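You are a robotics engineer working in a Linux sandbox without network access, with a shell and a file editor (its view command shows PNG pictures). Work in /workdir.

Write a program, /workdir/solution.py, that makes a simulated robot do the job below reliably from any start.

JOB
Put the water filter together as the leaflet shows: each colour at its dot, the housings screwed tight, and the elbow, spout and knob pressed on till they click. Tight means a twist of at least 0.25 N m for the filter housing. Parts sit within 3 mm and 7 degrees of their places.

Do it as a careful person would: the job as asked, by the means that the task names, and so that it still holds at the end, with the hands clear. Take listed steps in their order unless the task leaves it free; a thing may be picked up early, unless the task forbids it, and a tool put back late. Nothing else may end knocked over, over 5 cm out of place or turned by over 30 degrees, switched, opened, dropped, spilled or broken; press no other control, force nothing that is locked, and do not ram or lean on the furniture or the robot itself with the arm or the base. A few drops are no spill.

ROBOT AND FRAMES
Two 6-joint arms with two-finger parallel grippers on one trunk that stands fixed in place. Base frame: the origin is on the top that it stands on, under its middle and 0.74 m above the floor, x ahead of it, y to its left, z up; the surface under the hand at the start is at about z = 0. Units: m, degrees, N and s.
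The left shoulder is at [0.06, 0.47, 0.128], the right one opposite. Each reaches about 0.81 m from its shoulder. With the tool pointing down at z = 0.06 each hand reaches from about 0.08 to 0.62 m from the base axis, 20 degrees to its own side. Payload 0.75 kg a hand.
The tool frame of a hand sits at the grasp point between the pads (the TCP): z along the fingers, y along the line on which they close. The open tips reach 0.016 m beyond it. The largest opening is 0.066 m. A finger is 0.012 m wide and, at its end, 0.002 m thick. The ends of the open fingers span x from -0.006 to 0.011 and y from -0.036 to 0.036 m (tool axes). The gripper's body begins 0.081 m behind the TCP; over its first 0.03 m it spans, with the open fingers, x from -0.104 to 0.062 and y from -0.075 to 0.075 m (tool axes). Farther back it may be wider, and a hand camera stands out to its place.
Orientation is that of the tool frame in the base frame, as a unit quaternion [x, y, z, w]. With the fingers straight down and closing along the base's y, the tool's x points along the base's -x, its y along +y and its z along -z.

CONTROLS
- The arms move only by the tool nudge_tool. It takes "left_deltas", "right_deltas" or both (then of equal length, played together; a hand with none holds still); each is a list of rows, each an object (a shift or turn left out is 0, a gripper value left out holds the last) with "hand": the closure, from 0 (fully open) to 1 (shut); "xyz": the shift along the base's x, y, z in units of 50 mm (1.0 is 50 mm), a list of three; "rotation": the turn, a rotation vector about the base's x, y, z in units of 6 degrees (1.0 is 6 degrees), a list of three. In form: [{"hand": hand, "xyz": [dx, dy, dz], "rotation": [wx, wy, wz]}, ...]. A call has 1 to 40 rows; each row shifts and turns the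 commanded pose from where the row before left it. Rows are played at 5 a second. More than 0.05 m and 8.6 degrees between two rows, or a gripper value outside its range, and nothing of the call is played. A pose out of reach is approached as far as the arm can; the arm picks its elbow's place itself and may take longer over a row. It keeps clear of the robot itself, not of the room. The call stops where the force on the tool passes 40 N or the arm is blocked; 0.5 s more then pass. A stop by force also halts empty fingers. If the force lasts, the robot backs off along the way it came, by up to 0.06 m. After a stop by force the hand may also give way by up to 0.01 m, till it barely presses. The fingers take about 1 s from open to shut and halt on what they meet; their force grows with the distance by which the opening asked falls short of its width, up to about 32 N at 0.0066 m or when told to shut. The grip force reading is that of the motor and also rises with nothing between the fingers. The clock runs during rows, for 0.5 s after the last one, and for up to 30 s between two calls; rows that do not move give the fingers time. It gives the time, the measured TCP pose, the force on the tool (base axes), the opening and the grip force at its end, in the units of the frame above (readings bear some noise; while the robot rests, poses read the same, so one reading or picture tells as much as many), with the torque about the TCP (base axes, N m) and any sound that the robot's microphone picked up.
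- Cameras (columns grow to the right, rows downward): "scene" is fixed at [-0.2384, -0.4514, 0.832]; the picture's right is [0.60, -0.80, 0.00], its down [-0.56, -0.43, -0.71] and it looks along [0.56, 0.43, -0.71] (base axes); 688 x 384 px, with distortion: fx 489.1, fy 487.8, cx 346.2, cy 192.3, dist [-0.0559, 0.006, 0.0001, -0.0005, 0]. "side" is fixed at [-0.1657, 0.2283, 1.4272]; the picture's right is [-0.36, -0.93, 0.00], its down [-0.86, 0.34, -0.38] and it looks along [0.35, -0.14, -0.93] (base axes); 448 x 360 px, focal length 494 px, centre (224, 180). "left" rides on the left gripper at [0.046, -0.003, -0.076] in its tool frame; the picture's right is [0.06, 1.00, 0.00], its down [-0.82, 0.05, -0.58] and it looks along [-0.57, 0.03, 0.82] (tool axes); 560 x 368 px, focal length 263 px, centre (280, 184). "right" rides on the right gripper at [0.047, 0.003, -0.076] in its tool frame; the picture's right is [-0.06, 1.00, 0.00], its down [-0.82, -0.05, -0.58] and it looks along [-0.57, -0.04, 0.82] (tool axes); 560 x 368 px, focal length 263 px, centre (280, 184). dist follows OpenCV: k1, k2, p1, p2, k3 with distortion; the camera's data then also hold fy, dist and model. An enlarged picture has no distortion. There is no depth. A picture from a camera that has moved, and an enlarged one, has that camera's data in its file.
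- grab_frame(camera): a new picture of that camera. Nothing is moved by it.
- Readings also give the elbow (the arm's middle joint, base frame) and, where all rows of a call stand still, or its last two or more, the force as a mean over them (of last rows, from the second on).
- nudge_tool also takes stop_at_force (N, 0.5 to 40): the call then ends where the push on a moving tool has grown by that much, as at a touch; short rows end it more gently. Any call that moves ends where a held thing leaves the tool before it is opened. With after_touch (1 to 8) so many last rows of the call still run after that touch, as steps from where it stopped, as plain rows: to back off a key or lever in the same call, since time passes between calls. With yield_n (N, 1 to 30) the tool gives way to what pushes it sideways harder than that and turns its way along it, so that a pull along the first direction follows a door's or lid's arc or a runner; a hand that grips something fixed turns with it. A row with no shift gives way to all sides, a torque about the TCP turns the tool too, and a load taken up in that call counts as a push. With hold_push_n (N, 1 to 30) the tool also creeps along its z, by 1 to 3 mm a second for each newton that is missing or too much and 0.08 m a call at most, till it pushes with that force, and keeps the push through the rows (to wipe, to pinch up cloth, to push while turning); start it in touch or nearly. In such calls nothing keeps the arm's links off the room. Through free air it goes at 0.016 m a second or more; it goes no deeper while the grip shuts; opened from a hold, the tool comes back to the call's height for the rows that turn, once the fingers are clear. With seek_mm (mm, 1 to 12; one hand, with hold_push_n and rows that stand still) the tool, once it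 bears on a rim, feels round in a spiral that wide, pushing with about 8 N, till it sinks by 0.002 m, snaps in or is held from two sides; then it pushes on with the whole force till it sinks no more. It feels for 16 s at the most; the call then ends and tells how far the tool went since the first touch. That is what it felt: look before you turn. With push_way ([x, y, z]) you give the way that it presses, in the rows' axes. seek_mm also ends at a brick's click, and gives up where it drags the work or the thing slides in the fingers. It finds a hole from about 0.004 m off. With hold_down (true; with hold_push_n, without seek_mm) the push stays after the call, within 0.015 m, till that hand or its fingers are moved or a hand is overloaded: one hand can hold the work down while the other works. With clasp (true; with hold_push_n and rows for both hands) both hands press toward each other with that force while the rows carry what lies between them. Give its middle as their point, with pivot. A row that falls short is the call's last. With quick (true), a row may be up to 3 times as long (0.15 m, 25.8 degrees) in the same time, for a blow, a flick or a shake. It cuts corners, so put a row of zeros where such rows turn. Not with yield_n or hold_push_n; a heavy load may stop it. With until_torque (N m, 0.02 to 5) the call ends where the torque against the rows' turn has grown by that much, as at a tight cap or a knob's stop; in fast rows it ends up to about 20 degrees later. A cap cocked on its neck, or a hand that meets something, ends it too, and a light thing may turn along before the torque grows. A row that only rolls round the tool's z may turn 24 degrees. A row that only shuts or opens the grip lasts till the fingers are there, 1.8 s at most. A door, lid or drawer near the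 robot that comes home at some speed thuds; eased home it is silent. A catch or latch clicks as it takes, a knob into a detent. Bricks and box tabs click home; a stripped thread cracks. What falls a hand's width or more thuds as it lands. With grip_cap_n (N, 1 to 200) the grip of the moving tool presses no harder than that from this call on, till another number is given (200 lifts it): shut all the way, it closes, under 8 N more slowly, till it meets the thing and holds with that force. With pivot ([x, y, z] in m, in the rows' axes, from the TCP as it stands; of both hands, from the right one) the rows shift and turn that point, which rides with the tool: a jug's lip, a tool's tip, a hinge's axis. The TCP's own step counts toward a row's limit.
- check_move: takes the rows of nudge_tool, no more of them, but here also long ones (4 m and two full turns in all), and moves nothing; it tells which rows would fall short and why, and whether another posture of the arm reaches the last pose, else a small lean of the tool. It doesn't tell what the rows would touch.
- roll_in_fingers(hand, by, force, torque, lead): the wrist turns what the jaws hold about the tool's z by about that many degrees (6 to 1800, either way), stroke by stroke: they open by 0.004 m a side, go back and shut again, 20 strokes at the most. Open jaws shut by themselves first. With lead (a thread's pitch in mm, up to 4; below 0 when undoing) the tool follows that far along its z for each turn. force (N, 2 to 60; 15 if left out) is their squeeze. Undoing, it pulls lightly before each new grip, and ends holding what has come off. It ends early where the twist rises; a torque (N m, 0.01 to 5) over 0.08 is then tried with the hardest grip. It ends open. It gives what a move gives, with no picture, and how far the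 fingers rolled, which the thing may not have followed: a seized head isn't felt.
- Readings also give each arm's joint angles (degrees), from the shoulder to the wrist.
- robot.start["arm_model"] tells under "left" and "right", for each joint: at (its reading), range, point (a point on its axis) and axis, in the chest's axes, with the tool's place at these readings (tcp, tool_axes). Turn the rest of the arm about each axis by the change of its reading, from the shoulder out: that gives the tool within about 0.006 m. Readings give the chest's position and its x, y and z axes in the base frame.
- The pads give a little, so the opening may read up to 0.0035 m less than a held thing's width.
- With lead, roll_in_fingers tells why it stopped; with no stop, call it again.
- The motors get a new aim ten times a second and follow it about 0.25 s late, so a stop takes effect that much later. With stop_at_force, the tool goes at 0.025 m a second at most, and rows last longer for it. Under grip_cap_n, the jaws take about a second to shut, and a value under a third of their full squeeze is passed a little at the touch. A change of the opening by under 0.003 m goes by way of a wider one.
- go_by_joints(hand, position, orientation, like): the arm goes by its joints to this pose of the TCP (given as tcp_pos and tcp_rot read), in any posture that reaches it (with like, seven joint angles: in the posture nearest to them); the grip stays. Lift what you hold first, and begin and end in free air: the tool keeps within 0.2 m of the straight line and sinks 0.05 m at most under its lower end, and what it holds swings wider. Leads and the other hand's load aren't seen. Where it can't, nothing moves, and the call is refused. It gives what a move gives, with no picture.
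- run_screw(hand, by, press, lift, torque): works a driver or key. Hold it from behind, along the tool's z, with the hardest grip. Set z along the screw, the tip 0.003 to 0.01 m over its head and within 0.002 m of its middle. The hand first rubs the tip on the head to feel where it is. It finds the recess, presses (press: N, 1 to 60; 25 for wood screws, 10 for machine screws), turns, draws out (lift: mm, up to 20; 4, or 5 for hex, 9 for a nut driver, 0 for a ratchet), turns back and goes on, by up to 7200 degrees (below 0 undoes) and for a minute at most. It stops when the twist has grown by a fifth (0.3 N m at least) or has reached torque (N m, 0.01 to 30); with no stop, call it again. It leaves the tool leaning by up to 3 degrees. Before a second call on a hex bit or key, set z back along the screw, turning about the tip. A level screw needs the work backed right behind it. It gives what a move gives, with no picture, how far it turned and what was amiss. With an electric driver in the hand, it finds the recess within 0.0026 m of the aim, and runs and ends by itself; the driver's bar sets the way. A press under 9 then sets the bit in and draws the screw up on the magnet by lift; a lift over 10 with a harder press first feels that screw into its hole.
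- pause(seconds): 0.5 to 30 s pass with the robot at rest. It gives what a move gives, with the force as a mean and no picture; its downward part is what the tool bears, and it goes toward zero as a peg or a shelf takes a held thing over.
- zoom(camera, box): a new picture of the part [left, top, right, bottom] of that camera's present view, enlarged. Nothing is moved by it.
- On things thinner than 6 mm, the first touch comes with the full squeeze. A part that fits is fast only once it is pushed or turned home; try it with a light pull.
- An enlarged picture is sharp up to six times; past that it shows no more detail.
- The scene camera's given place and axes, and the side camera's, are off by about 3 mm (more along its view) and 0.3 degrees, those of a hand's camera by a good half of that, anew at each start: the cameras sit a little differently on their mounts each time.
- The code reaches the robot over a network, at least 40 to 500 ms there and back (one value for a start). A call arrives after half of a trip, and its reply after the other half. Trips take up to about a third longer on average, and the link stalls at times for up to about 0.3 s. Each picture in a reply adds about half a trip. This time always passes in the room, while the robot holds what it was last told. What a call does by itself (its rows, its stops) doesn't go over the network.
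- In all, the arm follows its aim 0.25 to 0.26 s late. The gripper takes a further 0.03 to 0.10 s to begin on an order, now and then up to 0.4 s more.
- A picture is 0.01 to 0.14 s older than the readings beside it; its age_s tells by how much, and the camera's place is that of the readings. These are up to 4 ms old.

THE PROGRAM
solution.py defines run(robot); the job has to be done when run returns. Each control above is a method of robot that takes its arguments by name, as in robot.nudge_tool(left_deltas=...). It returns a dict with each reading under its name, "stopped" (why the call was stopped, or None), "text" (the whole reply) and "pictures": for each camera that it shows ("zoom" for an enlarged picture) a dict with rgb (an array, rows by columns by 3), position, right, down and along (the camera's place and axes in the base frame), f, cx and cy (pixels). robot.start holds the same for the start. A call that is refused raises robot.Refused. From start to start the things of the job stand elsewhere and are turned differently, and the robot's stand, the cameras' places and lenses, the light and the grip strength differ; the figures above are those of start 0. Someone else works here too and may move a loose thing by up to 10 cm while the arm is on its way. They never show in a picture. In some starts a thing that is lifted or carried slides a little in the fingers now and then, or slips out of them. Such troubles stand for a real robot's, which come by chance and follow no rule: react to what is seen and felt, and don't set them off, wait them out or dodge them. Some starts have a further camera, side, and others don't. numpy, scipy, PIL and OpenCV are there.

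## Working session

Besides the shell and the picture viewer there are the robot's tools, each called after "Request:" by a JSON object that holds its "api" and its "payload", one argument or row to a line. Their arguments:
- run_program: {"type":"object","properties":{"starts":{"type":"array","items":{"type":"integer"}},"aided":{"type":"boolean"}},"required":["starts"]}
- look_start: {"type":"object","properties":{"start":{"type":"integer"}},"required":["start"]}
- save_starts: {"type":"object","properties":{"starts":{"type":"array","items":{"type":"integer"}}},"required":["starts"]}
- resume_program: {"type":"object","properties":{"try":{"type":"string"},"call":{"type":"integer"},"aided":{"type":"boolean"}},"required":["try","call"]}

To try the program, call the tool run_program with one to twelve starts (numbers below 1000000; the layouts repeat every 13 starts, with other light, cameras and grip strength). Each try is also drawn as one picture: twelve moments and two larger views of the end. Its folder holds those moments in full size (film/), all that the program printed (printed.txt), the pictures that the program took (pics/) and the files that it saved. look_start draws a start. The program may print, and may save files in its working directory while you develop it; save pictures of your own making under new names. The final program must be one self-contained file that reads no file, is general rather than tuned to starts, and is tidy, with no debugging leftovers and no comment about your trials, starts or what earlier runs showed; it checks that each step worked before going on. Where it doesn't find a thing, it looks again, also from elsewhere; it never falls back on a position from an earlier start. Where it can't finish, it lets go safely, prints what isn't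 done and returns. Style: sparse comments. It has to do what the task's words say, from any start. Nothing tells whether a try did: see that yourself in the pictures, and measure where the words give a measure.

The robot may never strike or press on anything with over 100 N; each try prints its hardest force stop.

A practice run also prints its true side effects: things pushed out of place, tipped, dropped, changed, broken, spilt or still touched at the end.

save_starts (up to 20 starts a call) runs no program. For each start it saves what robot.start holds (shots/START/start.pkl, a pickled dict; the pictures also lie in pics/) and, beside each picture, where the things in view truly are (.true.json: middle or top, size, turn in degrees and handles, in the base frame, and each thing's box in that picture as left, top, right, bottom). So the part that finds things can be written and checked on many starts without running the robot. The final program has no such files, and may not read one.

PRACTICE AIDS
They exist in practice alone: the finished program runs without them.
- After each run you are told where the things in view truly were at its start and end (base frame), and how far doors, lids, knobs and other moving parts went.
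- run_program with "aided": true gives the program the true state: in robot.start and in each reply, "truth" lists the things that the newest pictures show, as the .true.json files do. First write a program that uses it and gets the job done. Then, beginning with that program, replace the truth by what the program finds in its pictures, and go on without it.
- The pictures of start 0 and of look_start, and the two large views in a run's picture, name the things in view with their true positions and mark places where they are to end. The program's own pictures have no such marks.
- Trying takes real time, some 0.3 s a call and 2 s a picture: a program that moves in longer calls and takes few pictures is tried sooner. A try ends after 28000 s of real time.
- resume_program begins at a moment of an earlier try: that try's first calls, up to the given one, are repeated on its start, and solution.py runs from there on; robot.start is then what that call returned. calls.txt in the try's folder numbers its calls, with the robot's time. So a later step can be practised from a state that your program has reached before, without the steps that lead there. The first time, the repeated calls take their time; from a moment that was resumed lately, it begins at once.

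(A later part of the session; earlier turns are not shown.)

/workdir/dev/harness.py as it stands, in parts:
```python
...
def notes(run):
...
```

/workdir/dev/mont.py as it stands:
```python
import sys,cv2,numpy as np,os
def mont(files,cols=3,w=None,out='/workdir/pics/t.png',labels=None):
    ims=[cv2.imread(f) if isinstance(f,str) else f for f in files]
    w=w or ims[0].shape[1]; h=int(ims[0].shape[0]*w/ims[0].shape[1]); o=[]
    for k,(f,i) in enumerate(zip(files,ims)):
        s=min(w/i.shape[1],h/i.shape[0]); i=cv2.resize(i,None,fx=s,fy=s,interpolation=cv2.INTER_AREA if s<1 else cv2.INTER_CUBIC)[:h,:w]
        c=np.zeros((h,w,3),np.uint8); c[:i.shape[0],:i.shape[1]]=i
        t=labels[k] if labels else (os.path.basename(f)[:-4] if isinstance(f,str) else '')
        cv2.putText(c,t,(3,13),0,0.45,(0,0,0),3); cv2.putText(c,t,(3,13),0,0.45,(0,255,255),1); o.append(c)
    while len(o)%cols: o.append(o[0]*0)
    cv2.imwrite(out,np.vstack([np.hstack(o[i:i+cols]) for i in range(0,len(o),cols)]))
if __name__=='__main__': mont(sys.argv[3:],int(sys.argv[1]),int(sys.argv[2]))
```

```bash
cd /workdir/runs/041_start49; grep -v ' trim \|  low \|  turn\|^ck' out.txt | awk '/TESTDROP/{f=1} f' | cut -c1-190 | head -150; ls ck | tr '\n' ' '
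```

```text
529@623 TESTDROP housing [452.3,-68.1,208.4]
Trouble: test drop.
531@626 TROUBLE test drop [381.6,473.8,283.5,58.1] [456.4,-62.9,231.6,0.]
544@642[94] base 0.71 1.96 [-0.,0.3,0.7] [0.404,0.013,-1.585]
545@642[95] seated housing 0.04 [2.5,0.9,-0.2] [1.1,-3.3,0.]
548@644[96] base 0.60 2.12 [0.2,-0.,0.3] [0.404,0.014,-1.586]
549@644[97] seated housing 0.09 [0.569,0.045,0.691] [-0.2,-0.9,0.]
553@651[98] base 0.71 1.20 [-0.1,0.3,-0.2] [0.404,0.014,-1.584]
554@651[99] seated housing 0.07 [-0.6,1.1,1.3] [0.857,0.992,0.021]
659@772 found housing 0.62 [511.4,-81.8,41.4] 55.98
663@786[100] base 0.67 2.41 [-0.1,0.2,0.9] [0.404,0.013,-1.586]
664@786[101] seated cap 0.54 [-0.1,1.2,-3.6] [-0.1,-0.6,-0.]
664@786 DONE cap
667@788[102] base 0.62 1.03 [0.25,-0.13,0.054] [0.404,0.013,-1.586]
668@788[103] seated cap 0.54 [1.051,1.065,-0.956] [-0.7,-0.2,-0.]
668@788 DONE cap
672@795[104] base 0.72 2.01 [0.,0.5,-0.5] [0.404,0.014,-1.583]
673@795[105] seated cap 0.54 [-0.5,-0.6,-1.4] [0.397,-0.129,-0.002]
673@795 DONE cap
673@795 PLAN housing [0.,31.] right True 1.47 28.88 29.00 [497.,-266.1,56.7]
677@803[106] sight housing 0.79 [0.347,-1.161,0.187] z 12.36 tilt 0.07
680@805[107] sight housing 0.75 [-0.2,-0.2,-0.2] z 12.21 tilt 0.08
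685@811 grip -0.66 [2.,1.6,-0.7] [1.3,2.7,-1.6] gap 53.00 32.90
689@819[108] held housing 0.78 [-0.,0.2,0.5] [0.299,0.444,-0.069]
691@821 peek
691@821[109] base 0.63 5.37 [0.496,-0.157,0.291] [0.404,0.014,-1.582]
694@823[110] held housing 0.76 [0.1,-0.,-0.] [-0.,-0.1,-0.]
704@836 enter -1.52 [-0.6,-0.2,76.] 1.16 [-1.7,-2.5,-1.]
706@836[111] held housing 0.73 [-0.,0.,-0.] [-0.,0.,-0.]
715@847 enter 0.67 [-1.2,-0.1,6.2] 0.74 [-5.3,-7.6,2.2]
718@850[112] base 0.65 9.32 [0.318,0.083,-0.248] [0.403,0.014,-1.586]
719@850[113] seated housing 0.76 [-0.4,0.7,0.1] [-0.4,0.,0.]
719@850 strokes left 24.00 120.00
723@858[114] upright 0.70 [-0.1,-0.7,0.7] [0.,-0.,1.]
726@863[115] upright 0.68 [-0.5,0.4,-0.3] [0.,0.,1.]
732@876[116] upright 0.66 [-0.2,0.2,-0.9] [0.,-0.,1.]
739@890[117] upright 0.66 [-0.3,0.1,-0.6] [0.,-0.,1.]
745@904[118] upright 0.65 [-0.3,0.2,-0.7] [0.,-0.,1.]
752@918[119] upright 0.65 [-0.5,-0.1,-0.5] [0.,-0.,1.]
758@931[120] upright 0.65 [-0.1,0.1,-1.] [0.,-0.,1.]
765@945[121] upright 0.69 [-0.1,0.2,-0.7] [0.,-0.,1.]
772@960[122] upright 0.68 [-0.2,0.,-0.6] [0.,-0.,1.]
779@974[123] upright 0.70 [-0.4,-0.2,-0.6] [0.,-0.,1.]
790@991[124] upright 0.67 [-0.1,0.4,-0.6] [0.,-0.,1.]
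796@1001 screwed 0.48 0 5.00
797@1001[125] base 0.61 2.86 [-0.,0.2,0.1] [0.404,0.014,-1.579]
798@1001[126] seated housing 0.68 [0.243,-0.052,0.341] [-0.6,-0.1,0.]
798@1001 DONE housing
798@1001 PLAN housing [-85.,31.] right False 2.10 11.99 44.00 [511.4,-81.8,41.4]
803@1014[127] sight housing 0.57 [-1.,2.6,4.5] z 21.01 tilt 62.38
806@1016[128] sight housing 0.59 [1.1,-0.4,1.8] z 22.79 tilt 62.49
809@1020 grip -0.49 [0.236,1.213,-0.48] [0.543,1.411,-0.677] gap 52.50 33.00
813@1029[129] held housing 0.56 [-0.2,0.2,1.7] [1.53,-0.058,0.012]
818@1036 PLAN housing [-85.,31.] left True 0.13 8.00 8.00 [260.1,60.6,56.5]
823@1045[130] sight housing 0.48 [1.284,0.822,1.348] z 13.35 tilt 0.52
826@1047[131] sight housing 0.53 [-0.5,0.6,0.5] z 13.89 tilt 0.84
829@1052 grip -2.29 [-1.,1.1,-2.3] [-0.8,0.9,-2.4] gap 52.90 33.00
833@1057[132] held housing 0.48 [-0.1,-0.,-0.2] [-0.3,0.2,0.]
833@1057[133] base 0.64 1.10 [-0.1,0.2,0.3] [0.404,0.014,-1.582]
843@1069 enter 3.49 [1.5,-1.4,81.] 0.95 [-0.3,-0.2,11.5]
845@1069[134] held housing 0.54 [-0.3,0.1,-0.] [0.244,1.187,-0.143]
848@1071[135] held housing 0.50 [-0.3,-0.1,0.1] [-0.1,0.2,0.]
848@1071[136] base 0.64 2.17 [0.,0.2,0.8] [0.404,0.014,-1.583]
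855@1079 enter 3.14 [1.,0.3,80.6] 1.19 [-2.2,2.4,6.6]
857@1079[137] held housing 0.51 [0.2,0.1,-0.1] [0.1,-0.2,0.]
860@1081[138] held housing 0.49 [-0.2,-0.1,0.1] [-0.1,0.1,0.]
860@1081[139] base 0.63 1.82 [-0.1,0.3,0.8] [0.404,0.013,-1.584]
870@1092 enter 3.29 [0.6,-0.7,80.8] 3.31 [-0.6,1.,5.5]
872@1092[140] held housing 0.53 [0.635,0.125,-0.016] [0.1,-1.2,0.]
875@1094[141] held housing 0.51 [-0.3,-0.1,0.1] [-0.2,0.2,0.]
875@1094[142] base 0.63 3.21 [-0.1,0.3,0.9] [0.404,0.013,-1.584]
887@1107 enter 3.27 [-0.6,-2.1,80.8] 1.31 [-2.2,2.4,7.8]
889@1107[143] held housing 0.51 [-0.3,0.1,-0.] [0.2,1.,-0.1]
892@1109[144] held housing 0.53 [0.1,-0.,-0.] [0.,-0.1,0.]
892@1109[145] base 0.63 1.35 [-0.,0.2,0.7] [0.404,0.014,-1.584]
Trouble: the housing does not go in.
892@1109 TROUBLE the housing does not go in [437.2,94.3,199.2,52.8] [369.1,-469.6,291.1,66.2]
896@1117[146] held housing 0.57 [0.,0.1,-0.1] [0.2,0.,-0.]
909@1131[147] base 0.70 0.42 [-0.1,0.1,0.1] [0.404,0.013,-1.584]
910@1131[148] seated cap 0.53 [0.6,1.6,-2.4] [-0.2,-0.3,-0.]
910@1131 DONE cap
914@1137[149] base 0.73 1.53 [-0.,0.2,-0.3] [0.404,0.014,-1.581]
915@1137[150] seated cap 0.07 [0.608,0.049,-1.498] [-0.7,-1.9,-0.3]
918@1140[151] base 0.67 3.40 [0.,-0.3,0.8] [0.404,0.014,-1.583]
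919@1140[152] seated cap 0.25 [0.3,0.4,-4.8] [1.087,1.192,-0.01]
965@1186 found cap 0.43 [481.6,-18.7,44.5] 17.83
968@1199[153] base 0.70 1.04 [0.1,-0.2,0.2] [0.404,0.014,-1.582]
969@1199[154] seated mineral cartridge 0.03 [0.,-0.6,0.3] [-0.1,-0.6,-0.]
972@1202[155] base 0.72 4.80 [0.1,-0.5,0.7] [0.405,0.014,-1.583]
973@1202[156] seated mineral cartridge 0.03 [-1.,-0.2,1.3] [-0.7,1.7,0.]
Trouble: no grip on the cap is within reach.
1078@1325 TROUBLE no grip on the cap is within reach [463.5,317.2,260.3,66.] [449.3,-328.6,260.4,66.2]
1087@1347[157] base 0.74 2.84 [-0.1,0.3,-0.2] [0.404,0.014,-1.581]
1088@1347[158] seated cap 0.18 [2.2,1.3,-2.2] [0.2,-4.7,-0.]
1197@1478[159] base 0.69 1.41 [-0.1,-0.1,0.5] [0.404,0.013,-1.583]
1198@1478[160] seated cap 0.49 [0.6,1.7,-2.4] [-0.2,-0.4,-0.]
1198@1478 DONE cap
1202@1485[161] base 0.70 1.59 [-0.,-0.2,0.4] [0.404,0.014,-1.581]
1203@1485[162] seated mineral cartridge 0.03 [0.298,-1.239,0.206] [-1.3,-1.,-0.]
1206@1488[163] base 0.69 5.22 [0.1,-0.4,0.9] [0.405,0.014,-1.582]
1207@1488[164] seated mineral cartridge 0.03 [-1.,-0.3,1.1] [-0.9,1.8,0.]
Trouble: no cap is to be seen.
1312@1622 TROUBLE no cap is to be seen [465.2,319.2,259.,66.] [446.9,-329.2,260.1,66.2]
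1321@1654[165] base 0.71 1.11 [-0.1,0.1,-0.] [0.405,0.014,-1.581]
1322@1654[166] seated cap 0.08 [0.7,0.2,-1.6] [0.1,-2.4,-0.1]
1432@1790[167] base 0.68 0.68 [-0.1,0.1,0.5] [0.405,0.014,-1.583]
1433@1790[168] seated cap 0.51 [0.6,1.6,-2.5] [-0.2,-0.2,-0.]
1433@1790 DONE cap
1437@1797[169] base 0.69 1.43 [0.,-0.2,0.5] [0.405,0.014,-1.581]
1438@1797[170] seated mineral cartridge 0.02 [-0.,-0.8,0.8] [-0.6,-0.4,0.]
1441@1800[171] base 0.72 6.19 [0.,-0.5,0.9] [0.405,0.014,-1.582]
1442@1800[172] seated mineral cartridge 0.03 [-1.2,-0.2,1.2] [-0.7,2.,0.]
Trouble: no cap is to be seen.
1547@1934 TROUBLE no cap is to be seen [463.8,317.,259.8,66.] [447.3,-329.9,258.2,66.2]
1556@1968[173] base 0.72 0.89 [0.,0.1,-0.] [0.405,0.014,-1.58]
1557@1968[174] seated cap 0.09 [0.919,0.046,-1.363] [-0.,-3.1,-0.3]
1625@2057 ASTRAY [232.2,204.4,252.5] [4.9,35.3,-19.8] [0.3,-0.9,0.3]
1669@2109[175] base 0.70 0.75 [0.,-0.,0.4] [0.405,0.014,-1.582]
1670@2109[176] seated cap 0.48 [0.6,1.6,-2.6] [-0.2,-0.4,-0.]
1670@2109 DONE cap
1674@2116[177] base 0.68 1.32 [-0.1,-0.1,0.3] [0.405,0.014,-1.581]
1675@2116[178] seated mineral cartridge 0.03 [0.1,-1.1,0.3] [-1.,-0.8,-0.]
1678@2119[179] base 0.72 7.07 [0.1,-0.4,1.1] [0.405,0.014,-1.582]
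1679@2119[180] seated mineral cartridge 0.03 [-1.2,-0.1,1.1] [-0.5,2.1,-0.1]
Trouble: no cap is to be seen.
1784@2252 TROUBLE no cap is to be seen [458.5,321.4,256.5,66.] [445.1,-328.6,260.8,66.2]
1793@2280[181] base 0.72 1.46 [-0.1,0.2,-0.1] [0.405,0.014,-1.58]
1794@2280[182] seated cap 0.13 [2.,0.9,-1.8] [0.4,-7.2,-0.2]
1904@2414[183] base 0.68 0.50 [-0.,0.1,0.4] [0.405,0.014,-1.582]
1905@2414[184] seated cap 0.50 [0.6,1.6,-2.8] [-0.1,-0.4,0.]
1905@2414 DONE cap
1909@2420[185] base 0.68 0.86 [0.,-0.2,0.2] [0.405,0.014,-1.581]
1910@2420[186] seated mineral cartridge 0.03 [-0.4,-0.5,0.5] [-0.1,0.4,0.]
1913@2424[187] base 0.71 5.27 [-0.1,-0.4,0.9] [0.405,0.014,-1.582]
1914@2424[188] seated mineral cartridge 0.03 [-0.4,-0.4,2.] [-1.1,0.7,0.]
Trouble: no cap is to be seen.
2019@2555 TROUBLE no cap is to be seen [463.5,324.,257.4,66.] [446.9,-329.4,257.2,66.2]
2028@2586[189] base 0.70 1.49 [-0.1,0.2,-0.2] [0.405,0.014,-1.581]
2029@2586[190] seated cap 0.09 [0.767,0.246,-1.573] [-0.3,-2.5,-0.2]
2139@2721[191] base 0.71 0.41 [-0.,0.,0.3] [0.405,0.014,-1.582]
2140@2721[192] seated cap 0.50 [0.5,1.5,-2.4] [-0.2,-0.2,-0.]
2140@2721 DONE cap
2144@2728[193] base 0.69 1.23 [0.1,-0.,-0.1] [0.405,0.014,-1.581]
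2145@2728[194] seated mineral cartridge 0.03 [0.1,-0.9,0.7] [-0.7,-0.6,0.]
2148@2731[195] base 0.72 8.07 [0.,-0.5,1.2] [0.405,0.014,-1.582]
2149@2731[196] seated mineral cartridge 0.03 [-0.8,-0.3,1.7] [-0.7,1.4,0.]
Trouble: no cap is to be seen.
2254@2862 TROUBLE no cap is to be seen [462.8,325.3,259.5,66.] [449.2,-330.1,259.4,66.2]
2263@2894[197] base 0.74 1.36 [-0.1,0.2,-0.4] [0.405,0.014,-1.58]
2264@2894[198] seated cap 0.15 [2.1,1.1,-2.] [-1.6,-5.4,-0.2]
c107.ck c1078.ck c1312.ck c140.ck c1547.ck c160.ck c1784.ck c198.ck c2019.ck c2254.ck c231.ck c259.ck c283.ck c310.ck c344.ck c378.ck c415.ck c448.ck c484.ck c516.ck c531.ck c673.ck c719.ck c798.ck c818.ck c892.ck 
```

```bash
cd /workdir/runs/041_start49; ls fits | sed -n 100,112p; cd /workdir/dev; python mont.py 4 400 $(for k in 101 103 105 133 134 147 148 149 150 152 153 154; do ls ../runs/041_start49/fits/${k}_*.jpg 2>/dev/null || ls ../runs/041_start49/fits/*${k}_*.jpg; done); ls ../runs/041_start49/film
```

```text
100_base.jpg
101_seated.jpg
102_base.jpg
103_seated.jpg
104_base.jpg
105_seated.jpg
106_sight.jpg
107_sight.jpg
108_held.jpg
109_base.jpg
110_held.jpg
111_held.jpg
112_base.jpg
00_0s.png
01_66s.png
02_144s.png
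03_288s.png
04_553s.png
05_758s.png
06_1045s.png
07_1285s.png
08_1751s.png
09_2404s.png
10_2668s.png
11_2973s.png
```

View /workdir/pics/t.png

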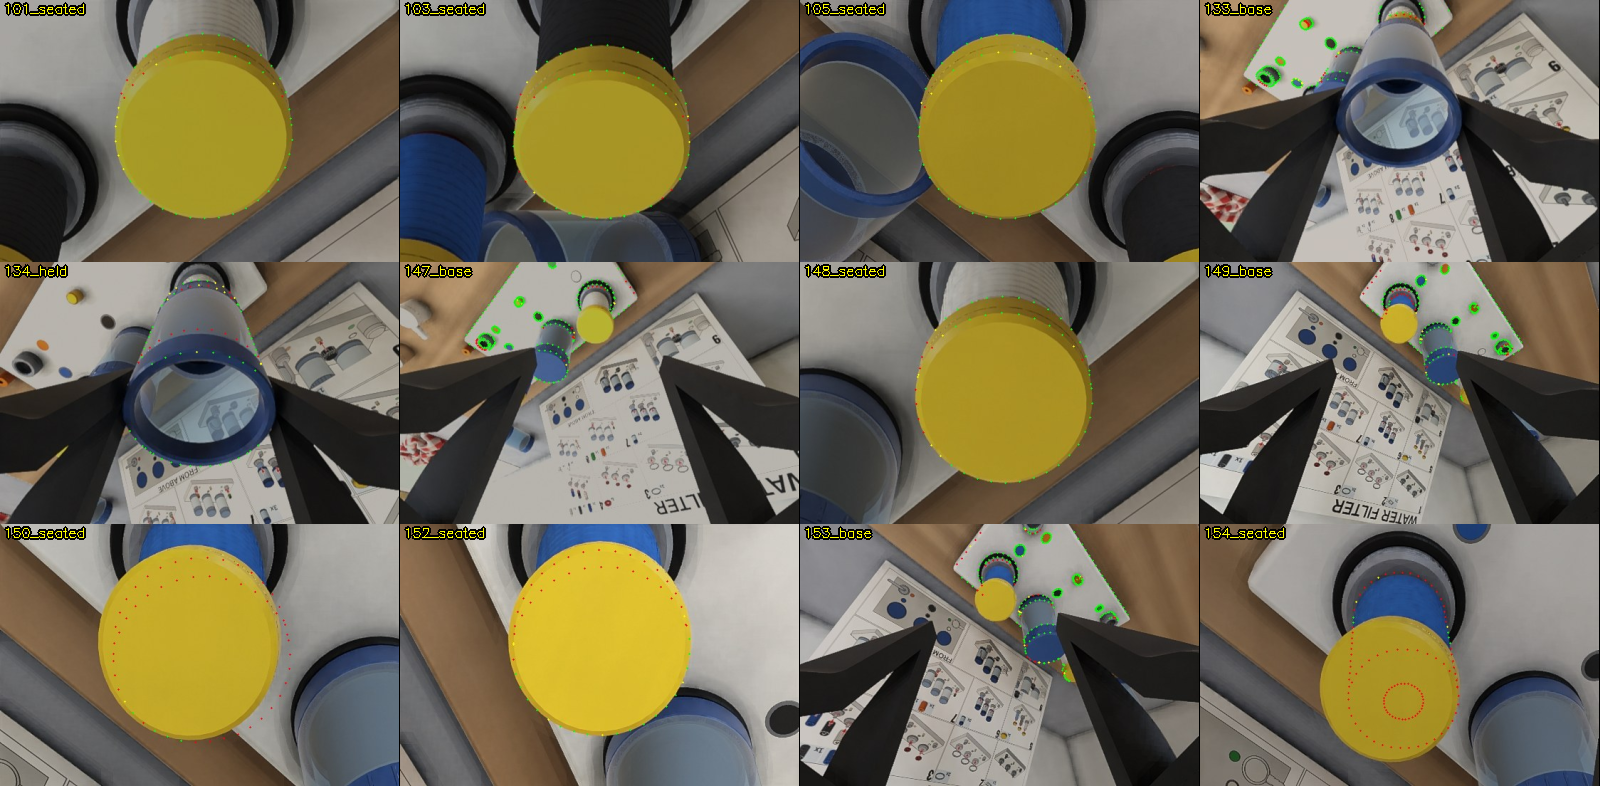

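```bash
cd /workdir/dev; python mont.py 4 400 $(for k in 127 128 129 130 131 132 109 125; do ls ../runs/041_start49/fits/${k}_*.jpg; done); sed -n 80,198p src/g_parts.py; cat src/b_shapes.py | sed -n 100,207p
```

```text
    grid[..., 2] = ground(board, grid) + level + astray * (ground(base, grid) * 1.2)
    points = grid.reshape(-1, 3)
    total, weight = np.zeros(len(points)), np.zeros(len(points))
    for view in views:
        uv, depth = view.project(points)
        rows = np.flatnonzero(view.shows(uv) & (depth > 0.05) & (view.f / depth > 450))
        if not len(rows):
            continue
        free = 1 - view.covered(things, colour if astray else None)
        sums = cv2.integral(np.dstack([view.evidence(colour) * free, free]).astype(np.float32))
        boxes = []
        for size in (half, 1.3 * half + 0.008):
            r = (size * view.f / depth[rows])[:, None]
            (x0, y0), (x1, y1) = (np.clip(uv[rows] + 1 + s * r, 0, view.size).astype(int).T for s in (-1, 1))
            boxes.append((sums[y1, x1] - sums[y0, x1] - sums[y1, x0] + sums[y0, x0]) / (4 * r * r))
        inner, rim = boxes[0], boxes[1] - boxes[0] * (half / size) ** 2
        seen = np.clip(inner[:, 1], 0, 1) ** 3
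        contrast = inner[:, 0] / (inner[:, 1] + 0.05) - rim[:, 0] / (rim[:, 1] + 0.05)
        total[rows] += seen * np.sqrt(np.maximum(contrast, 0))
        weight[rows] += seen
    votes = cv2.GaussianBlur((total / (weight + 0.5)).reshape(grid.shape[:2]), (3, 3), 0).ravel()
    rows = np.flatnonzero(votes > 0.1)
    votes[rows[free_room(points[rows], [t for t in things if not (astray and t is base)], board) < 0.004]] = 0
    spots = []
    while len(spots) < count and votes.max() > 0.1:
        spots.append(points[votes.argmax()])
        votes[norm(points - spots[-1], axis=1) < 1.3 * half] = 0
    return spots


def refit(part, views, things, doubt):
    upright = abs(part.axis[2]) > 0.999
    spread = [0.02, 0.02] + ([0.001, 0.01, 0.01] if upright else [0.004, 0.12, 0.12]) + [0.3]
    fit(part, views, things, 0.002 + 0.06 * part.shape.reach, spread, doubt=doubt, hunt=0.004 + 0.1 * part.shape.reach)
    if part.axis[2] > 0.998:
        part.score += 0.03
    elif part.score > part.shape.least:
        rests = rest_poses(part.kind, part.centre, things)
        afloat = all(abs(t.axis @ part.axis) < np.cos(18 * DEG) or abs(t.centre[2] - part.centre[2]) > 0.009 for t in rests)
        part.score -= afloat * min(0.1, 0.7 * (part.score - part.shape.least))


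def hollow(part, views):
    """Above zero if the views show a mouth in the part's foot, below if they show none; zero if none faces it."""
    signs = []
    for view in views:
        to = apply(inv(part.T), view.origin)
        ring = circle(16)[circle(16) @ unit(to * [1, 1, 0]) < 0.3]
        uv = view.project(apply(part.T, np.multiply.outer(MOUTHS[part.kind], ring) * MM))[0]
        shown = view.shows(uv).all(0)
        if unit(to)[2] < -0.3 and shown.mean() > 0.7:
            inner, outer = np.log(view.sample(uv).mean(-1) + 10)[:, shown]
            signs.append(np.clip(np.median(outer - inner), -0.05, 0.3) - 0.13)
    return np.mean(signs) if signs else 0.0


def reversed_ends(part, views):
    """Above zero if the views show the part's mouth at what was taken for its top."""
    return hollow(part.at(flipped(part.shape, part.T)), views) - hollow(part, views) if part.kind in MOUTHS else 0.0


def examine(options, views, things, doubt):
    """The pose near one of the options that suits the views best."""
    kind, shape = options[0].kind, options[0].shape
    views = best_views(views, np.mean([t.centre for t in options], 0), shape.radius, things, 4)
    for option in options:
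        shifts = []
        for view in views[:2]:
            edges = Edges(view, option, things)
            if len(edges) > 12:
                shift, score = edges.best_shift(0.004 + 0.3 * shape.reach)
                shifts.append((score, view.on_level(view.project(option.centre)[0] + shift, option.centre[2]) - option.centre))
        if shifts:
            option.score = sum(score for score, _ in shifts)
            option.T = moved(option.T, max(shifts, key=lambda s: s[0])[1])
    options = sorted(options, key=lambda t: -t.score)[:3 + len(options) // 25]
    for option in options:
        refit(option, views, things, doubt)
    best = max(options, key=lambda t: t.score)
    ends = [best.T, flipped(shape, best.T)]
    if kind in MOUTHS and not len(shape.tube):
        best.T = ends[int(reversed_ends(best, views) > 0)]
        return best
    ends = ends if kind == 'elbow' or (kind == 'housing' and best.axis[2] < 0.7) else ends[:1]
    twists = range(0, 360, 30) if kind == 'elbow' or (kind == 'spout' and best.axis[2] > 0.7) else (0,)
    options = [Thing(kind, T @ pose(rot_z(twist * DEG))) for T in ends for twist in twists if 0.44 < best.score < 0.75][1:]
    for option in options:
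        refit(option, views, things, doubt)
    return max([best] + options, key=lambda t: t.score - 0.2 * reversed_ends(t, views))


def overlap(a, b):
    """Whether two parts would stand in each other."""
    def core(t):
        return t.centre + np.outer((-1, 0, 1), t.axis) * max(t.shape.height / 2 - t.shape.radius, 0)
    return norm(core(a)[:, None] - core(b), axis=2).min() < 0.7 * (a.shape.radius + b.shape.radius)


def find_parts(kind, count, views, things, placed, area, astray, doubt=2.5 * MM):
    shape, board, found = SHAPES[kind], things[0], []
    level = (shape.height + min(shape.height, 2 * shape.radius)) / 4
    half = max(0.85 * np.hypot(shape.radius, shape.height / 3), 1.2 * shape.cones[0, 6])
    spots = likely_spots(shape.colour, level, half, views, things, area, count + (9 if kind == 'spout' else 4), astray)
    if kind == 'spout':
        spots = likely_spots(shape.colour, 0.055, 0.012, views, things, area, 5, astray) + spots
    elif astray and shape.colour.min() > 150:
        spots += likely_spots(np.array(ANY), level, half, views, things, area, 8, astray)
    rivals = [t for t in things if t.kind in SHAPES] + [t for t in placed if t.kind == kind]
    solid = [t for t in things if t.kind not in SHAPES and not (astray and t.kind == 'base')]
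    for spot in spots:
        if sum(t.score > 1.25 * shape.least for t in found) >= count:
            break
        part = examine(rest_poses(kind, spot, things), views, things + found, doubt)
        if part.score > shape.least and not any(overlap(part, t) for t in rivals + [t for t in found if t.score > part.score]):
            if free_room(part.centre[None], solid, board) > (0 if astray else 0.4 * shape.radius):
                found = [t for t in found if not overlap(part, t)] + [part]
    return sorted(found, key=lambda t: -t.score)[:count]


                for a in (heading(to) + spread, heading(to) - spread):
                    out = rot_z(a)[:, 0]
                    line([x, y, z0] + r0 * out, [x, y, z1] + r1 * out, int(np.clip((z1 - z0) / r0 * 5, 1, 14)))
        for x, y, z, r in sorted(rims):
            if r > 0:
                points.append([x, y, z] + r * ring)
                tangents.append(ring[:, [1, 0, 2]] * [-1, 1, 0])
        if len(self.tube):
            way = unit(np.gradient(self.tube[:, :3], axis=0))
            out = unit(np.cross(way, self.tube[:, :3] - origin)) * self.tube[:, 3:]
            points += [self.tube[:, :3] + out, self.tube[:, :3] - out]
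            tangents += [way, way]
        if self.box is not None:
            corners = self.box * [[1, 1, 1], [-1, 1, 1], [-1, -1, 1], [1, -1, 1]]
            for a, b in zip(corners, np.roll(corners, 1, 0)):
                for drop in (0, self.box[2]) if not len(self.cones) else (0,):
                    line(a + 0.04 * (b - a) - drop * UP, b + 0.04 * (a - b) - drop * UP, int(20 * norm(b - a) / self.box[:2].sum()))
        return np.vstack(points), np.vstack(tangents)


DOTS = [(GREEN, -72, -42, 5.6), (ORANGE, 72, -42, 5.6), (BLUE, 85, -10, 6.8), ((45, 45, 45), 0, -10, 6.8)]


def base_shape():
    cones = [(x, y, 27, 27.2, r, r, 0, colour) for colour, x, y, r in DOTS] + [(0, -42, 27, 39.7, 4.7, 4.7, 0, BRASS)]
    for x in (-85, 0, 85):
        cones += [(x, 31, 27, 38, 22.5, 22.5, 0, GREY), (x, 31, 38, 39.5, 22.5, 21, 0, GREY),
                  (x, 31, 39.5, 60.8, 5.85, 5.85, 0, GREY), (x, 31, 60.8, 62, 5.85, 4.65, 0, GREY)]
    cones += [(x, -42, 27, 42.2, 11.7, 11.3, 7.4, GREY) for x in (-100, 100)]
    return Shape(cones, box=(134.1, 69.2, 27), colour=PLATE)


def drum(radius, z0, z1, bore=0, low=0, high=0):
    """A cylinder whose lower and upper edges may be chamfered, as are then those of its bore."""
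    profile = [(z0, radius - low), (z0 + low, radius), (z1 - high, radius), (z1, radius - high)]
    return [(0, 0, a, b, ra, rb, bore and bore + abs(ra - rb)) for (a, ra), (b, rb) in zip(profile, profile[1:]) if b > a]


def spout_neck():
    arc = [(24 - 24 * np.cos(a), 0, 87 + 24 * np.sin(a), 4) for a in np.linspace(0, np.pi, 24)]
    return [(0, 0, z, 4) for z in np.linspace(41, 84, 15)] + arc + [(48, 0, z, 4) for z in (84, 81, 78)]


BASE = base_shape()
TABLE_TOP = (-0.385, -0.6, 0), (0.375, 0.6, 0)  # from the board; walls stand at the second corner
BOARD = Shape(box=(150, 400, 12), colour=WOOD)
LEAFLET = Shape(box=(148.5, 209, 2), colour=(200, 197, 190))
SHAPES = {
    'seal': Shape(drum(27.5, 0, 5, 23.1, 0.9, 0.9), colour=BLACK, least=0.32, close=0.25),
    'washer': Shape(drum(15, 0, 6, 6.4, 1, 1), colour=RED, least=0.28),
    'sediment cartridge': Shape(drum(18, 0, 61.8, 6.5), colour=WHITE),
    'carbon cartridge': Shape(drum(18, 0, 61.8, 6.5), colour=BLACK, close=0.25),
    'mineral cartridge': Shape(drum(18, 0, 61.8, 6.5), colour=BLUE, least=0.33),
    'cap': Shape(drum(21.9, 0, 12, 0, 0.8, 0.8), colour=YELLOW, least=0.33),
    'housing': Shape(drum(27, 0, 11.7) + [(0, 0, 11.7, 70.5, 27, 27, 0, ANY)] + drum(27, 70.5, 89, high=2), colour=NAVY),
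    'flow limiter': Shape(drum(7, 0, 17.8, 2.5), colour=GREEN, least=0.28),
    'check valve': Shape(drum(7, 0, 17.8, 2.5), colour=ORANGE, least=0.28),
    'elbow': Shape(drum(16.5, 0, 26, 13) + drum(16.5, 26, 38, high=3), tube=[(x, 0, 32, 5) for x in np.linspace(18, 35, 14)], colour=WHITE),
    'spout': Shape(drum(16.5, 0, 38, high=3), tube=spout_neck(), least=0.52),
    'knob': Shape([(0, 0, 0, 18, 13.8, 14, 0, (70, 64, 58)), (0, 0, 18, 20, 14, 12, 0, (44, 43, 42))], colour=BLACK, close=0.25),
}
PRESSED = ('elbow', 'spout', 'knob')
MOUTHS = {'knob': (3.5, 7.5), 'cap': (16.5, 20.5), 'elbow': (8, 14.5)}  # radii (mm) in and round the hollow of the foot


def flipped(shape, T):
    return T @ pose(None, UP * shape.height) @ np.diag([1.0, -1, -1, 1])


class Thing:
    def __init__(self, kind, T):
        self.kind, self.T = kind, T
        self.shape = {'base': BASE, 'board': BOARD, 'leaflet': LEAFLET}.get(kind) or SHAPES[kind]
        self.score = 0.0

    def at(self, T):
        twin = Thing(self.kind, T)
        twin.shape = self.shape
        return twin

    @property
    def centre(self):
        return apply(self.T, self.shape.middle)

    @property
    def axis(self):
        return self.T[:3, 2]

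    def cast(self, origin, rays):
        return self.shape.cast(apply(inv(self.T), origin), rays @ self.T[:3, :3], self.T[2, :3])


def cast(things, origin, rays):
    """Depth, colour and the index of the thing that each ray meets first (-1: none)."""
    depth, colour, which = np.full(len(rays), np.inf), np.full((len(rays), 3), np.nan), np.full(len(rays), -1)
    ways = unit(rays)
    for i, thing in enumerate(things):
        to = thing.centre - origin
        near = np.flatnonzero(to @ to - np.maximum(ways @ to, 0) ** 2 < thing.shape.reach ** 2)
        if len(near):
            t, c = thing.cast(origin, rays[near])
            first = t < depth[near]
            depth[near[first]], colour[near[first]], which[near[first]] = t[first], c[first], i
    table = (which < 0) & (rays[:, 2] < -1e-3)
    depth[table], colour[table] = -origin[2] / rays[table, 2], TABLE
    return depth, colour, which
```

View /workdir/pics/t.png

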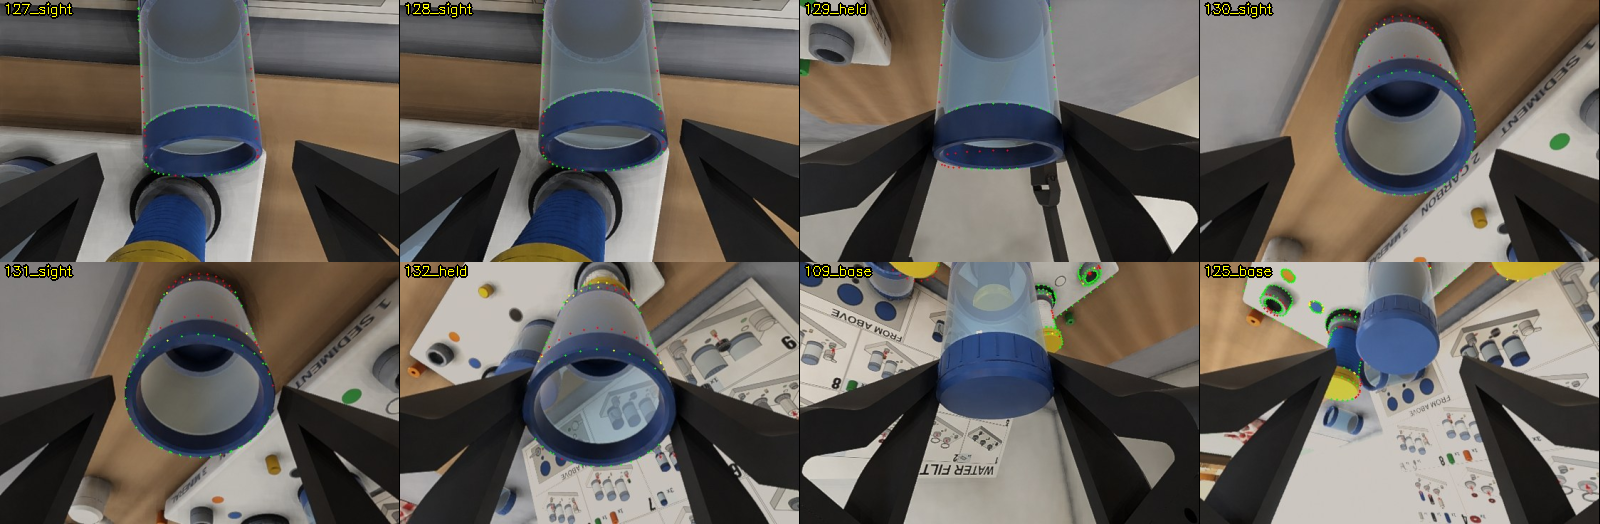

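```bash
cd /workdir/dev; cat t20.py; grep -n "def notes" -A25 harness.py; cd ../runs/041_start48; grep -v ' trim \|  low \|  turn\|^ck' out.txt | grep -B28 -A22 'TROUBLE the housing does not go' | cut -c1-170 | head -90
```

```text
from ds import *
import harness,sys
ims=[];lab=[]
for k,tag,v,t,o in harness.notes(sys.argv[1]):
    if len(sys.argv)>2 and str(k) not in sys.argv[2].split(','): continue
    s0=t.score; T=t.T
    fit(t,[v],o,0.002,[0.003]*3+[0.1]*3)
    e=t.edges[0] if t.edges else None
    print(k,tag,t.kind,f'{s0:.2f} {t.score:.2f}',e and f'scale {e.scale/1e3:.1f} n {len(e)} blur {e.blur:.1f}',log_pose(inv(T)@t.T)*[1e3,1e3,1e3,57,57,57])
    ims.append(show(v,[t])); lab.append(f'{k} {tag} {t.score:.2f}')
mont(ims[:12],4,400,labels=lab)
81:def notes(run):
82-    import sol
83-    def thing(kind,T,given,score):
84-        t=sol.Thing(kind,T); t.score=score
85-        if given: t.shape=sol.Shape(given[0],given[1],given[2] or None,sol.PLATE)
86-        return t
87-    with open((run if run.startswith('/') else '/workdir/runs/'+run)+'/notes.pkl','rb') as f:
88-        while True:
89-            try: k,tag,v,t,o=pickle.load(f)
90-            except EOFError: return
91-            v.rgb=cv2.imdecode(v.rgb,1); v.hidden=cv2.imdecode(v.hidden,0)
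92-            yield k,tag,v,thing(*t),[thing(*x) for x in o]
880@1030 ASTRAY [0.8,-1.4,9.7] [0.1,0.1,-0.5] [2.6,-0.4,1.2]
886@1035[148] sight housing 0.64 [-0.8,-2.7,1.8] z 24.97 tilt 90.77
889@1036[149] sight housing 0.72 [-0.7,1.3,0.] z 25.01 tilt 90.01
893@1041 grip 0.11 [0.496,-0.134,0.19] [2.4,0.8,0.4] gap 52.70 23.60
897@1046[150] held housing 0.84 [0.,-0.3,-0.2] [-0.7,-0.5,-0.1]
904@1054 PLAN housing [85.,31.] right True 0.39 15.00 15.00 [401.3,-340.,56.5]
908@1058[151] sight housing 0.67 [0.399,0.446,0.998] z 13.00 tilt 0.26
911@1059[152] sight housing 0.62 [-0.5,0.1,-0.4] z 12.55 tilt 1.10
916@1064 grip -0.54 [3.1,2.1,-0.5] [3.,1.7,-0.8] gap 53.30 23.20
920@1071[153] held housing 0.62 [-0.2,-0.1,0.1] [-0.5,0.1,0.]
920@1071[154] base 0.72 2.50 [0.,0.2,0.1] [0.405,0.019,-1.552]
930@1082 enter 3.74 [0.4,0.7,81.2] 0.83 [-2.5,-2.1,8.6]
932@1082[155] held housing 0.67 [-0.2,0.1,0.1] [0.,0.3,-0.]
935@1083[156] held housing 0.62 [-0.,-0.,-0.] [0.1,0.1,-0.]
935@1083[157] base 0.71 0.62 [-0.1,0.1,-0.1] [0.405,0.019,-1.553]
945@1091 enter 4.51 [1.5,0.2,82.] 3.02 [-2.8,-2.9,3.5]
947@1091[158] held housing 0.66 [-0.,-0.,-0.] [0.,0.1,-0.]
950@1092[159] held housing 0.66 [0.,-0.,0.] [0.,-0.,0.]
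950@1092[160] base 0.71 1.18 [-0.1,-0.3,0.3] [0.405,0.019,-1.554]
960@1102 enter 3.40 [0.8,1.8,80.9] 0.75 [-0.7,-1.1,9.8]
962@1102[161] held housing 0.64 [-0.3,0.3,0.3] [0.557,0.843,-0.243]
965@1104[162] held housing 0.62 [0.1,-0.,-0.] [0.1,-0.3,0.]
965@1104[163] base 0.71 0.84 [-0.1,-0.,0.] [0.405,0.019,-1.554]
978@1115 enter 3.83 [0.1,0.9,81.3] 2.99 [0.1,-1.3,9.2]
980@1115[164] held housing 0.66 [0.243,0.113,0.096] [0.267,-0.286,0.034]
983@1116[165] held housing 0.65 [0.2,-0.,0.] [-0.,-0.4,-0.]
983@1116[166] base 0.69 0.82 [-0.,-0.3,0.3] [0.405,0.019,-1.554]
Trouble: the housing does not go in.
983@1116 TROUBLE the housing does not go in [372.,468.,286.6,65.9] [441.6,-59.4,201.3,53.]
988@1123[167] held housing 0.60 [-0.,-0.,-0.] [-0.1,-0.,-0.]
1005@1143[168] base 0.72 2.84 [0.226,0.226,0.032] [0.405,0.018,-1.554]
1006@1143[169] seated cap 0.58 [-0.1,1.2,-2.4] [-0.2,0.2,-0.]
1006@1143 DONE cap
1006@1143 PLAN housing [85.,31.] right True 0.41 15.00 15.00 [443.3,-220.2,56.5]
1010@1146[170] sight housing 0.63 [-1.4,-1.3,0.2] z 12.25 tilt 0.92
1013@1147[171] sight housing 0.64 [-0.2,0.3,0.4] z 12.69 tilt 1.00
1016@1151 grip -0.26 [-0.,0.,-0.3] [-0.3,-0.1,-1.8] gap 52.70 23.50
1020@1156[172] held housing 0.64 [-0.8,0.1,-0.7] [0.1,0.1,0.]
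1020@1156[173] base 0.60 0.58 [-0.1,-0.2,0.4] [0.405,0.018,-1.554]
1031@1167 enter 3.47 [1.3,0.5,81.] 0.81 [-2.8,-4.1,7.4]
1033@1167[174] held housing 0.62 [-0.2,-0.,0.1] [-0.,0.2,0.]
1036@1168[175] held housing 0.64 [0.1,0.1,-0.1] [0.1,-0.1,0.]
1036@1168[176] base 0.60 0.78 [-0.1,-0.1,0.5] [0.405,0.018,-1.553]
1044@1175 enter 3.71 [0.8,0.7,81.2] 2.62 [-3.3,-2.4,6.]
1046@1175[177] held housing 0.61 [-0.,-0.,0.1] [-0.,0.,0.]
1049@1176[178] held housing 0.65 [0.1,-0.,-0.1] [-0.,-0.1,-0.]
1049@1176[179] base 0.63 0.81 [-0.1,-0.1,0.4] [0.405,0.018,-1.554]
1057@1184 enter 3.63 [1.3,0.3,81.1] 0.79 [-3.3,-5.4,8.3]
1059@1184[180] held housing 0.64 [-0.3,0.,0.1] [0.1,0.8,-0.]
1062@1186[181] held housing 0.64 [-0.2,0.,0.] [-0.1,0.2,0.]
1062@1186[182] base 0.61 0.68 [-0.2,-0.1,0.4] [0.405,0.018,-1.554]
1069@1192 enter 3.84 [0.6,1.6,81.3] 3.11 [-2.7,-3.5,5.1]
1071@1192[183] held housing 0.64 [0.4,-0.072,-0.212] [-0.,-0.3,-0.]
1074@1193[184] held housing 0.60 [-0.4,0.1,0.2] [0.,0.2,-0.]
1074@1193[185] base 0.64 0.88 [-0.1,-0.1,0.4] [0.405,0.018,-1.554]
Trouble: the housing does not go in.
1074@1193 TROUBLE the housing does not go in [368.9,470.4,286.3,65.9] [440.8,-61.6,200.7,52.7]
1079@1200[186] held housing 0.57 [0.351,-0.068,-0.055] [-0.1,-0.3,-0.]
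1096@1220[187] base 0.74 1.99 [0.,0.2,0.1] [0.404,0.019,-1.554]
1097@1220[188] seated cap 0.59 [-0.8,1.1,-2.4] [-0.2,0.2,-0.]
1097@1220 DONE cap
1097@1220 PLAN housing [85.,31.] right True 0.41 15.00 15.00 [441.5,-219.7,56.5]
1101@1222[189] sight housing 0.63 [-0.5,-0.5,0.5] z 12.52 tilt 1.01
1104@1224[190] sight housing 0.62 [0.,0.1,0.1] z 12.60 tilt 0.94
1107@1227 grip 0.79 [-1.1,-0.2,0.8] [-1.3,-1.2,0.2] gap 53.20 24.40
1111@1233[191] held housing 0.64 [-0.4,-0.,-0.4] [0.244,-0.146,0.015]
1111@1233[192] base 0.62 1.84 [0.207,-0.106,0.196] [0.405,0.019,-1.555]
1124@1245 enter 3.76 [-0.3,2.4,81.3] 0.81 [-0.6,-0.6,9.5]
1126@1245[193] held housing 0.61 [-0.7,0.2,0.1] [0.2,1.,-0.1]
1129@1247[194] held housing 0.63 [0.2,0.,-0.1] [-0.,-0.1,-0.]
1129@1247[195] base 0.64 2.25 [0.1,-0.3,0.7] [0.405,0.019,-1.556]
1140@1256 enter 3.51 [0.8,0.3,81.] 3.64 [-2.4,-2.2,6.6]
1142@1256[196] held housing 0.62 [0.528,-0.081,0.189] [-0.1,-1.1,-0.1]
1145@1258[197] held housing 0.66 [0.1,-0.,0.] [-0.,-0.3,-0.]
1145@1258[198] base 0.65 2.02 [0.,-0.2,0.5] [0.405,0.019,-1.556]
1153@1266 enter 3.48 [0.9,0.4,81.] 1.00 [-2.,-3.1,6.5]
1155@1266[199] held housing 0.60 [-0.,-0.1,-0.] [-0.1,0.1,0.]
1158@1267[200] held housing 0.64 [0.2,-0.1,-0.] [-0.1,-0.2,-0.]
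1158@1267[201] base 0.69 1.15 [0.1,-0.2,0.5] [0.405,0.019,-1.556]
1171@1279 enter 3.19 [0.7,-0.1,80.7] 2.77 [-3.,-3.6,5.]
1173@1279[202] held housing 0.63 [-0.1,0.,0.2] [-0.1,-0.3,-0.]
1176@1280[203] held housing 0.64 [0.1,-0.,0.] [0.,-0.2,0.]
1176@1280[204] base 0.67 1.41 [-0.1,0.1,-0.2] [0.405,0.019,-1.557]
Trouble: the housing does not go in.
1176@1280 TROUBLE the housing does not go in [369.,470.4,285.9,65.9] [439.9,-64.9,203.6,52.9]
1181@1286[205] held housing 0.62 [0.2,-0.,-0.1] [-0.2,-0.1,-0.]
1198@1307[206] base 0.74 1.71 [0.1,0.2,-0.3] [0.404,0.018,-1.554]
1199@1307[207] seated cap 0.56 [-1.3,0.7,-2.1] [0.,0.1,-0.]
1199@1307 DONE cap
1199@1307 PLAN housing [85.,31.] right True 0.77 10.00 10.00 [440.9,-219.5,56.5]
```

```bash
cd /workdir/runs/041_start45; grep  'SHOVE\|found carbon\|TROUBLE' out.txt | cut -c1-170 | head -40; ls ck | tr '\n' ' '
```

```text
70@80 found carbon cartridge 0.83 [515.,448.9,15.8] 90.94
391@483 TROUBLE test drop [413.5,85.3,193.4,0.2] [378.1,-476.7,285.5,44.6]
412@506 found carbon cartridge 0.69 [477.,115.1,22.4] 86.97
425@519 TROUBLE no grip on the carbon cartridge is within reach [377.2,468.7,285.3,65.7] [367.6,-87.6,193.3,66.2]
442@542 found carbon cartridge 0.67 [479.,115.,19.9] 91.89
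500@606 SHOVE left [479.4,164.9,15.5] [478.9,112.9,15.5] [-0.,0.,-1.]
524@645 found carbon cartridge 0.61 [478.1,70.8,22.3] 89.75
537@658 SHOVE left [478.3,21.3,18.8] [478.1,73.3,18.8] [0.224,-0.129,-0.966]
597@726 found carbon cartridge 0.53 [476.8,107.6,22.8] 92.70
610@742 SHOVE left [480.,157.7,18.] [476.6,105.8,18.] [-0.,0.,-1.]
635@782 found carbon cartridge 0.63 [478.6,64.1,20.7] 90.38
648@797 SHOVE right [478.5,14.6,17.2] [478.6,66.6,17.2] [0.25,0.433,-0.866]
673@834 found carbon cartridge 0.59 [481.,98.3,19.5] 91.06
686@848 SHOVE left [483.2,148.,15.6] [480.9,96.,15.6] [0.224,0.129,-0.966]
711@884 found carbon cartridge 0.60 [478.9,51.1,22.1] 89.53
724@899 SHOVE right [478.6,1.5,18.6] [478.9,53.5,18.6] [0.25,0.433,-0.866]
749@934 found carbon cartridge 0.53 [478.8,87.4,22.2] 88.51
762@950 SHOVE left [477.8,137.3,18.1] [478.9,85.3,18.1] [-0.,0.,-1.]
c142.ck c174.ck c209.ck c237.ck c268.ck c292.ck c322.ck c355.ck c377.ck c391.ck c425.ck c455.ck c500.ck c505.ck c537.ck c543.ck c610.ck c616.ck c648.ck c653.ck c686.ck c692.ck c724.ck c729.ck c762.ck c768.ck 
```

```bash
cd /workdir/dev; cat > t35.py <<'EOF'
from ds import *
import harness,sys,glob,os
rows=[]
for run in sorted(glob.glob('/workdir/runs/03[79]_start*')+glob.glob('/workdir/runs/041_start*')):
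    if not os.path.exists(run+'/notes.pkl'): continue
    try:
        for k,tag,v,t,o in harness.notes(run):
            if t.kind=='housing' and tag in('sight',):
                v.maps={}
                rows.append((os.path.basename(run),k,v,t))
    except Exception as e: print(run,e)
print(len(rows))
for r in rows:
    r[2].rgb=cv2.imencode('.jpg',r[2].rgb,[cv2.IMWRITE_JPEG_QUALITY,95])[1]; r[2].hidden=cv2.imencode('.png',r[2].hidden)[1]
pickle.dump(rows,open('/workdir/dev/housings.pkl','wb'))
EOF
time python t35.py; python mont.py 4 400 $(for k in 148 149 150 151 152 153 170 189; do ls ../runs/041_start48/fits/${k}_*.jpg; done); grep -n "def sample" -A14 src/d_view.py; grep -n "def shows" -A10 src/d_view.py; grep -n "def evidence" -A22 src/d_view.py; grep -n MOUTHS src/*.py | cut -c1-160
```

```text
352
76:    def sample(self, uv):
77-        uv = uv.astype(np.float32)
78-        flat = uv.reshape(len(uv), -1, 2)
79-        rgb = cv2.remap(self.rgb, flat, None, cv2.INTER_LINEAR, borderMode=cv2.BORDER_REPLICATE)
80-        return rgb.reshape(uv.shape[:-1] + (3,)) * self.gain
81-
82-    def shows(self, uv):
83-        inside = ((uv > 3) & (uv < self.size - 4)).all(-1)
84-        at = np.clip(uv, 0, self.size - 1).astype(int)
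85-        return inside & (self.hidden[at[..., 1], at[..., 0]] == 0)
86-
87-    def hide_balls(self, balls):
88-        uv, depth = self.project(balls[:, :3])
89-        for spot, z, r in zip(uv, depth, balls[:, 3]):
90-            if z > 1.5 * r and np.abs(spot).max() < 1e4:
82:    def shows(self, uv):
83-        inside = ((uv > 3) & (uv < self.size - 4)).all(-1)
84-        at = np.clip(uv, 0, self.size - 1).astype(int)
85-        return inside & (self.hidden[at[..., 1], at[..., 0]] == 0)
86-
87-    def hide_balls(self, balls):
88-        uv, depth = self.project(balls[:, :3])
89-        for spot, z, r in zip(uv, depth, balls[:, 3]):
90-            if z > 1.5 * r and np.abs(spot).max() < 1e4:
91-                cv2.circle(self.hidden, tuple(spot.astype(int).tolist()), int((1.15 * r + 0.004) * self.f / z), 1, -1)
92-
22:def evidence(rgb, colour):
23-    """0 to 1 for each pixel: its likeness to the colour, or without one, how sharp a line it lies on."""
24-    if colour.max() < 50:
25-        return np.clip((78 - rgb.max(2)) / 30, 0, 1)
26-    if np.isnan(colour[0]):
27-        light = np.log(cv2.GaussianBlur(rgb.max(2), (0, 0), 0.8) + 10)
28-        return np.clip(np.abs(light - cv2.GaussianBlur(light, (0, 0), 2)) / 0.06 - 0.3, 0, 1)
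29-    return likeness(rgb, colour, (-0.1, 0.5) if colour.min() > 150 else (-0.6, 0.2))
30-
31-
32-class View:
33-    """A picture without distortion, with the pixels that the robot hides and the camera's corrected pose."""
34-
35-    def __init__(self, picture, camera, calibration, mount=None):
36-        rgb = np.asarray(picture['rgb'])
37-        self.f, self.centre = picture['f'], np.array([picture['cx'], picture['cy']]) - 0.5
38-        if 'dist' in picture:
39-            def matrix(fy):
40-                return np.array([[self.f, 0, self.centre[0]], [0, fy, self.centre[1]], [0, 0, 1]])
41-            rgb = cv2.undistort(rgb, matrix(picture.get('fy', self.f)), np.array(picture['dist'], float), None, matrix(self.f))
42-        self.rgb, self.gain = np.ascontiguousarray(rgb), np.ones(3, np.float32)
43-        self.size = np.array(rgb.shape[1::-1])
44-        self.hidden, self.maps, self.shadowy = np.zeros(rgb.shape[:2], np.uint8), {}, False
--
119:    def evidence(self, colour):
120-        key = str(colour)
121-        if key not in self.maps:
122-            step = 2 if colour.max() > 50 else 1
123-            small = cv2.resize(self.rgb, None, fx=1 / step, fy=1 / step, interpolation=cv2.INTER_AREA) * self.gain
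124-            self.maps[key] = cv2.resize((255 * evidence(small, colour)).astype(np.uint8), tuple(self.size.tolist()))
125-        return self.maps[key] / np.float32(255)
126-
127-    def balance(self, things):
128-        """Takes out colour cast and exposure, by the table, the board and the base's plate."""
129-        uv = np.mgrid[6:self.size[0]:14, 6:self.size[1]:14].reshape(2, -1).T.astype(float)
130-        uv = uv[self.shows(uv)]
131-        rays = self.rays(uv)
132-        depth, colour, _ = cast(things, self.origin, rays)
133-        spot = self.origin + rays * np.minimum(depth, 9)[:, None]
134-        flat = (spot[:, 0] > 0) & (spot[:, 0] < 0.56) & (np.abs(spot[:, 1]) < 0.55) & (spot[:, 2] < 0.0125)
135-        self.gain[:] = 1
136-        seen = self.sample(uv) + 1
137-        known = flat | (norm(colour - PLATE, axis=1) < 1)
138-        for _ in range(2 * (known.sum() > 12)):
139-            warm = seen[flat, 0] * self.gain[0] > 1.42 * seen[flat, 2] * self.gain[2]
140-            colour[flat] = np.where(warm[:, None], WOOD, TABLE)
141-            ratio = np.log(colour[known] / seen[known])
src/b_shapes.py:162:MOUTHS = {'knob': (3.5, 7.5), 'cap': (16.5, 20.5), 'elbow': (8, 14.5)}  # radii (mm) in and round the hollow of the foot
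src/g_parts.py:17:    either = shape.two_ended or (kind in MOUTHS and not len(shape.tube))
src/g_parts.py:128:        uv = view.project(apply(part.T, np.multiply.outer(MOUTHS[part.kind], ring) * MM))[0]
src/g_parts.py:138:    return hollow(part.at(flipped(part.shape, part.T)), views) - hollow(part, views) if part.kind in MOUTHS else 0.0
src/g_parts.py:160:    if kind in MOUTHS and not len(shape.tube):
real	0m26.792s
user	0m25.677s
sys	0m0.991s
```

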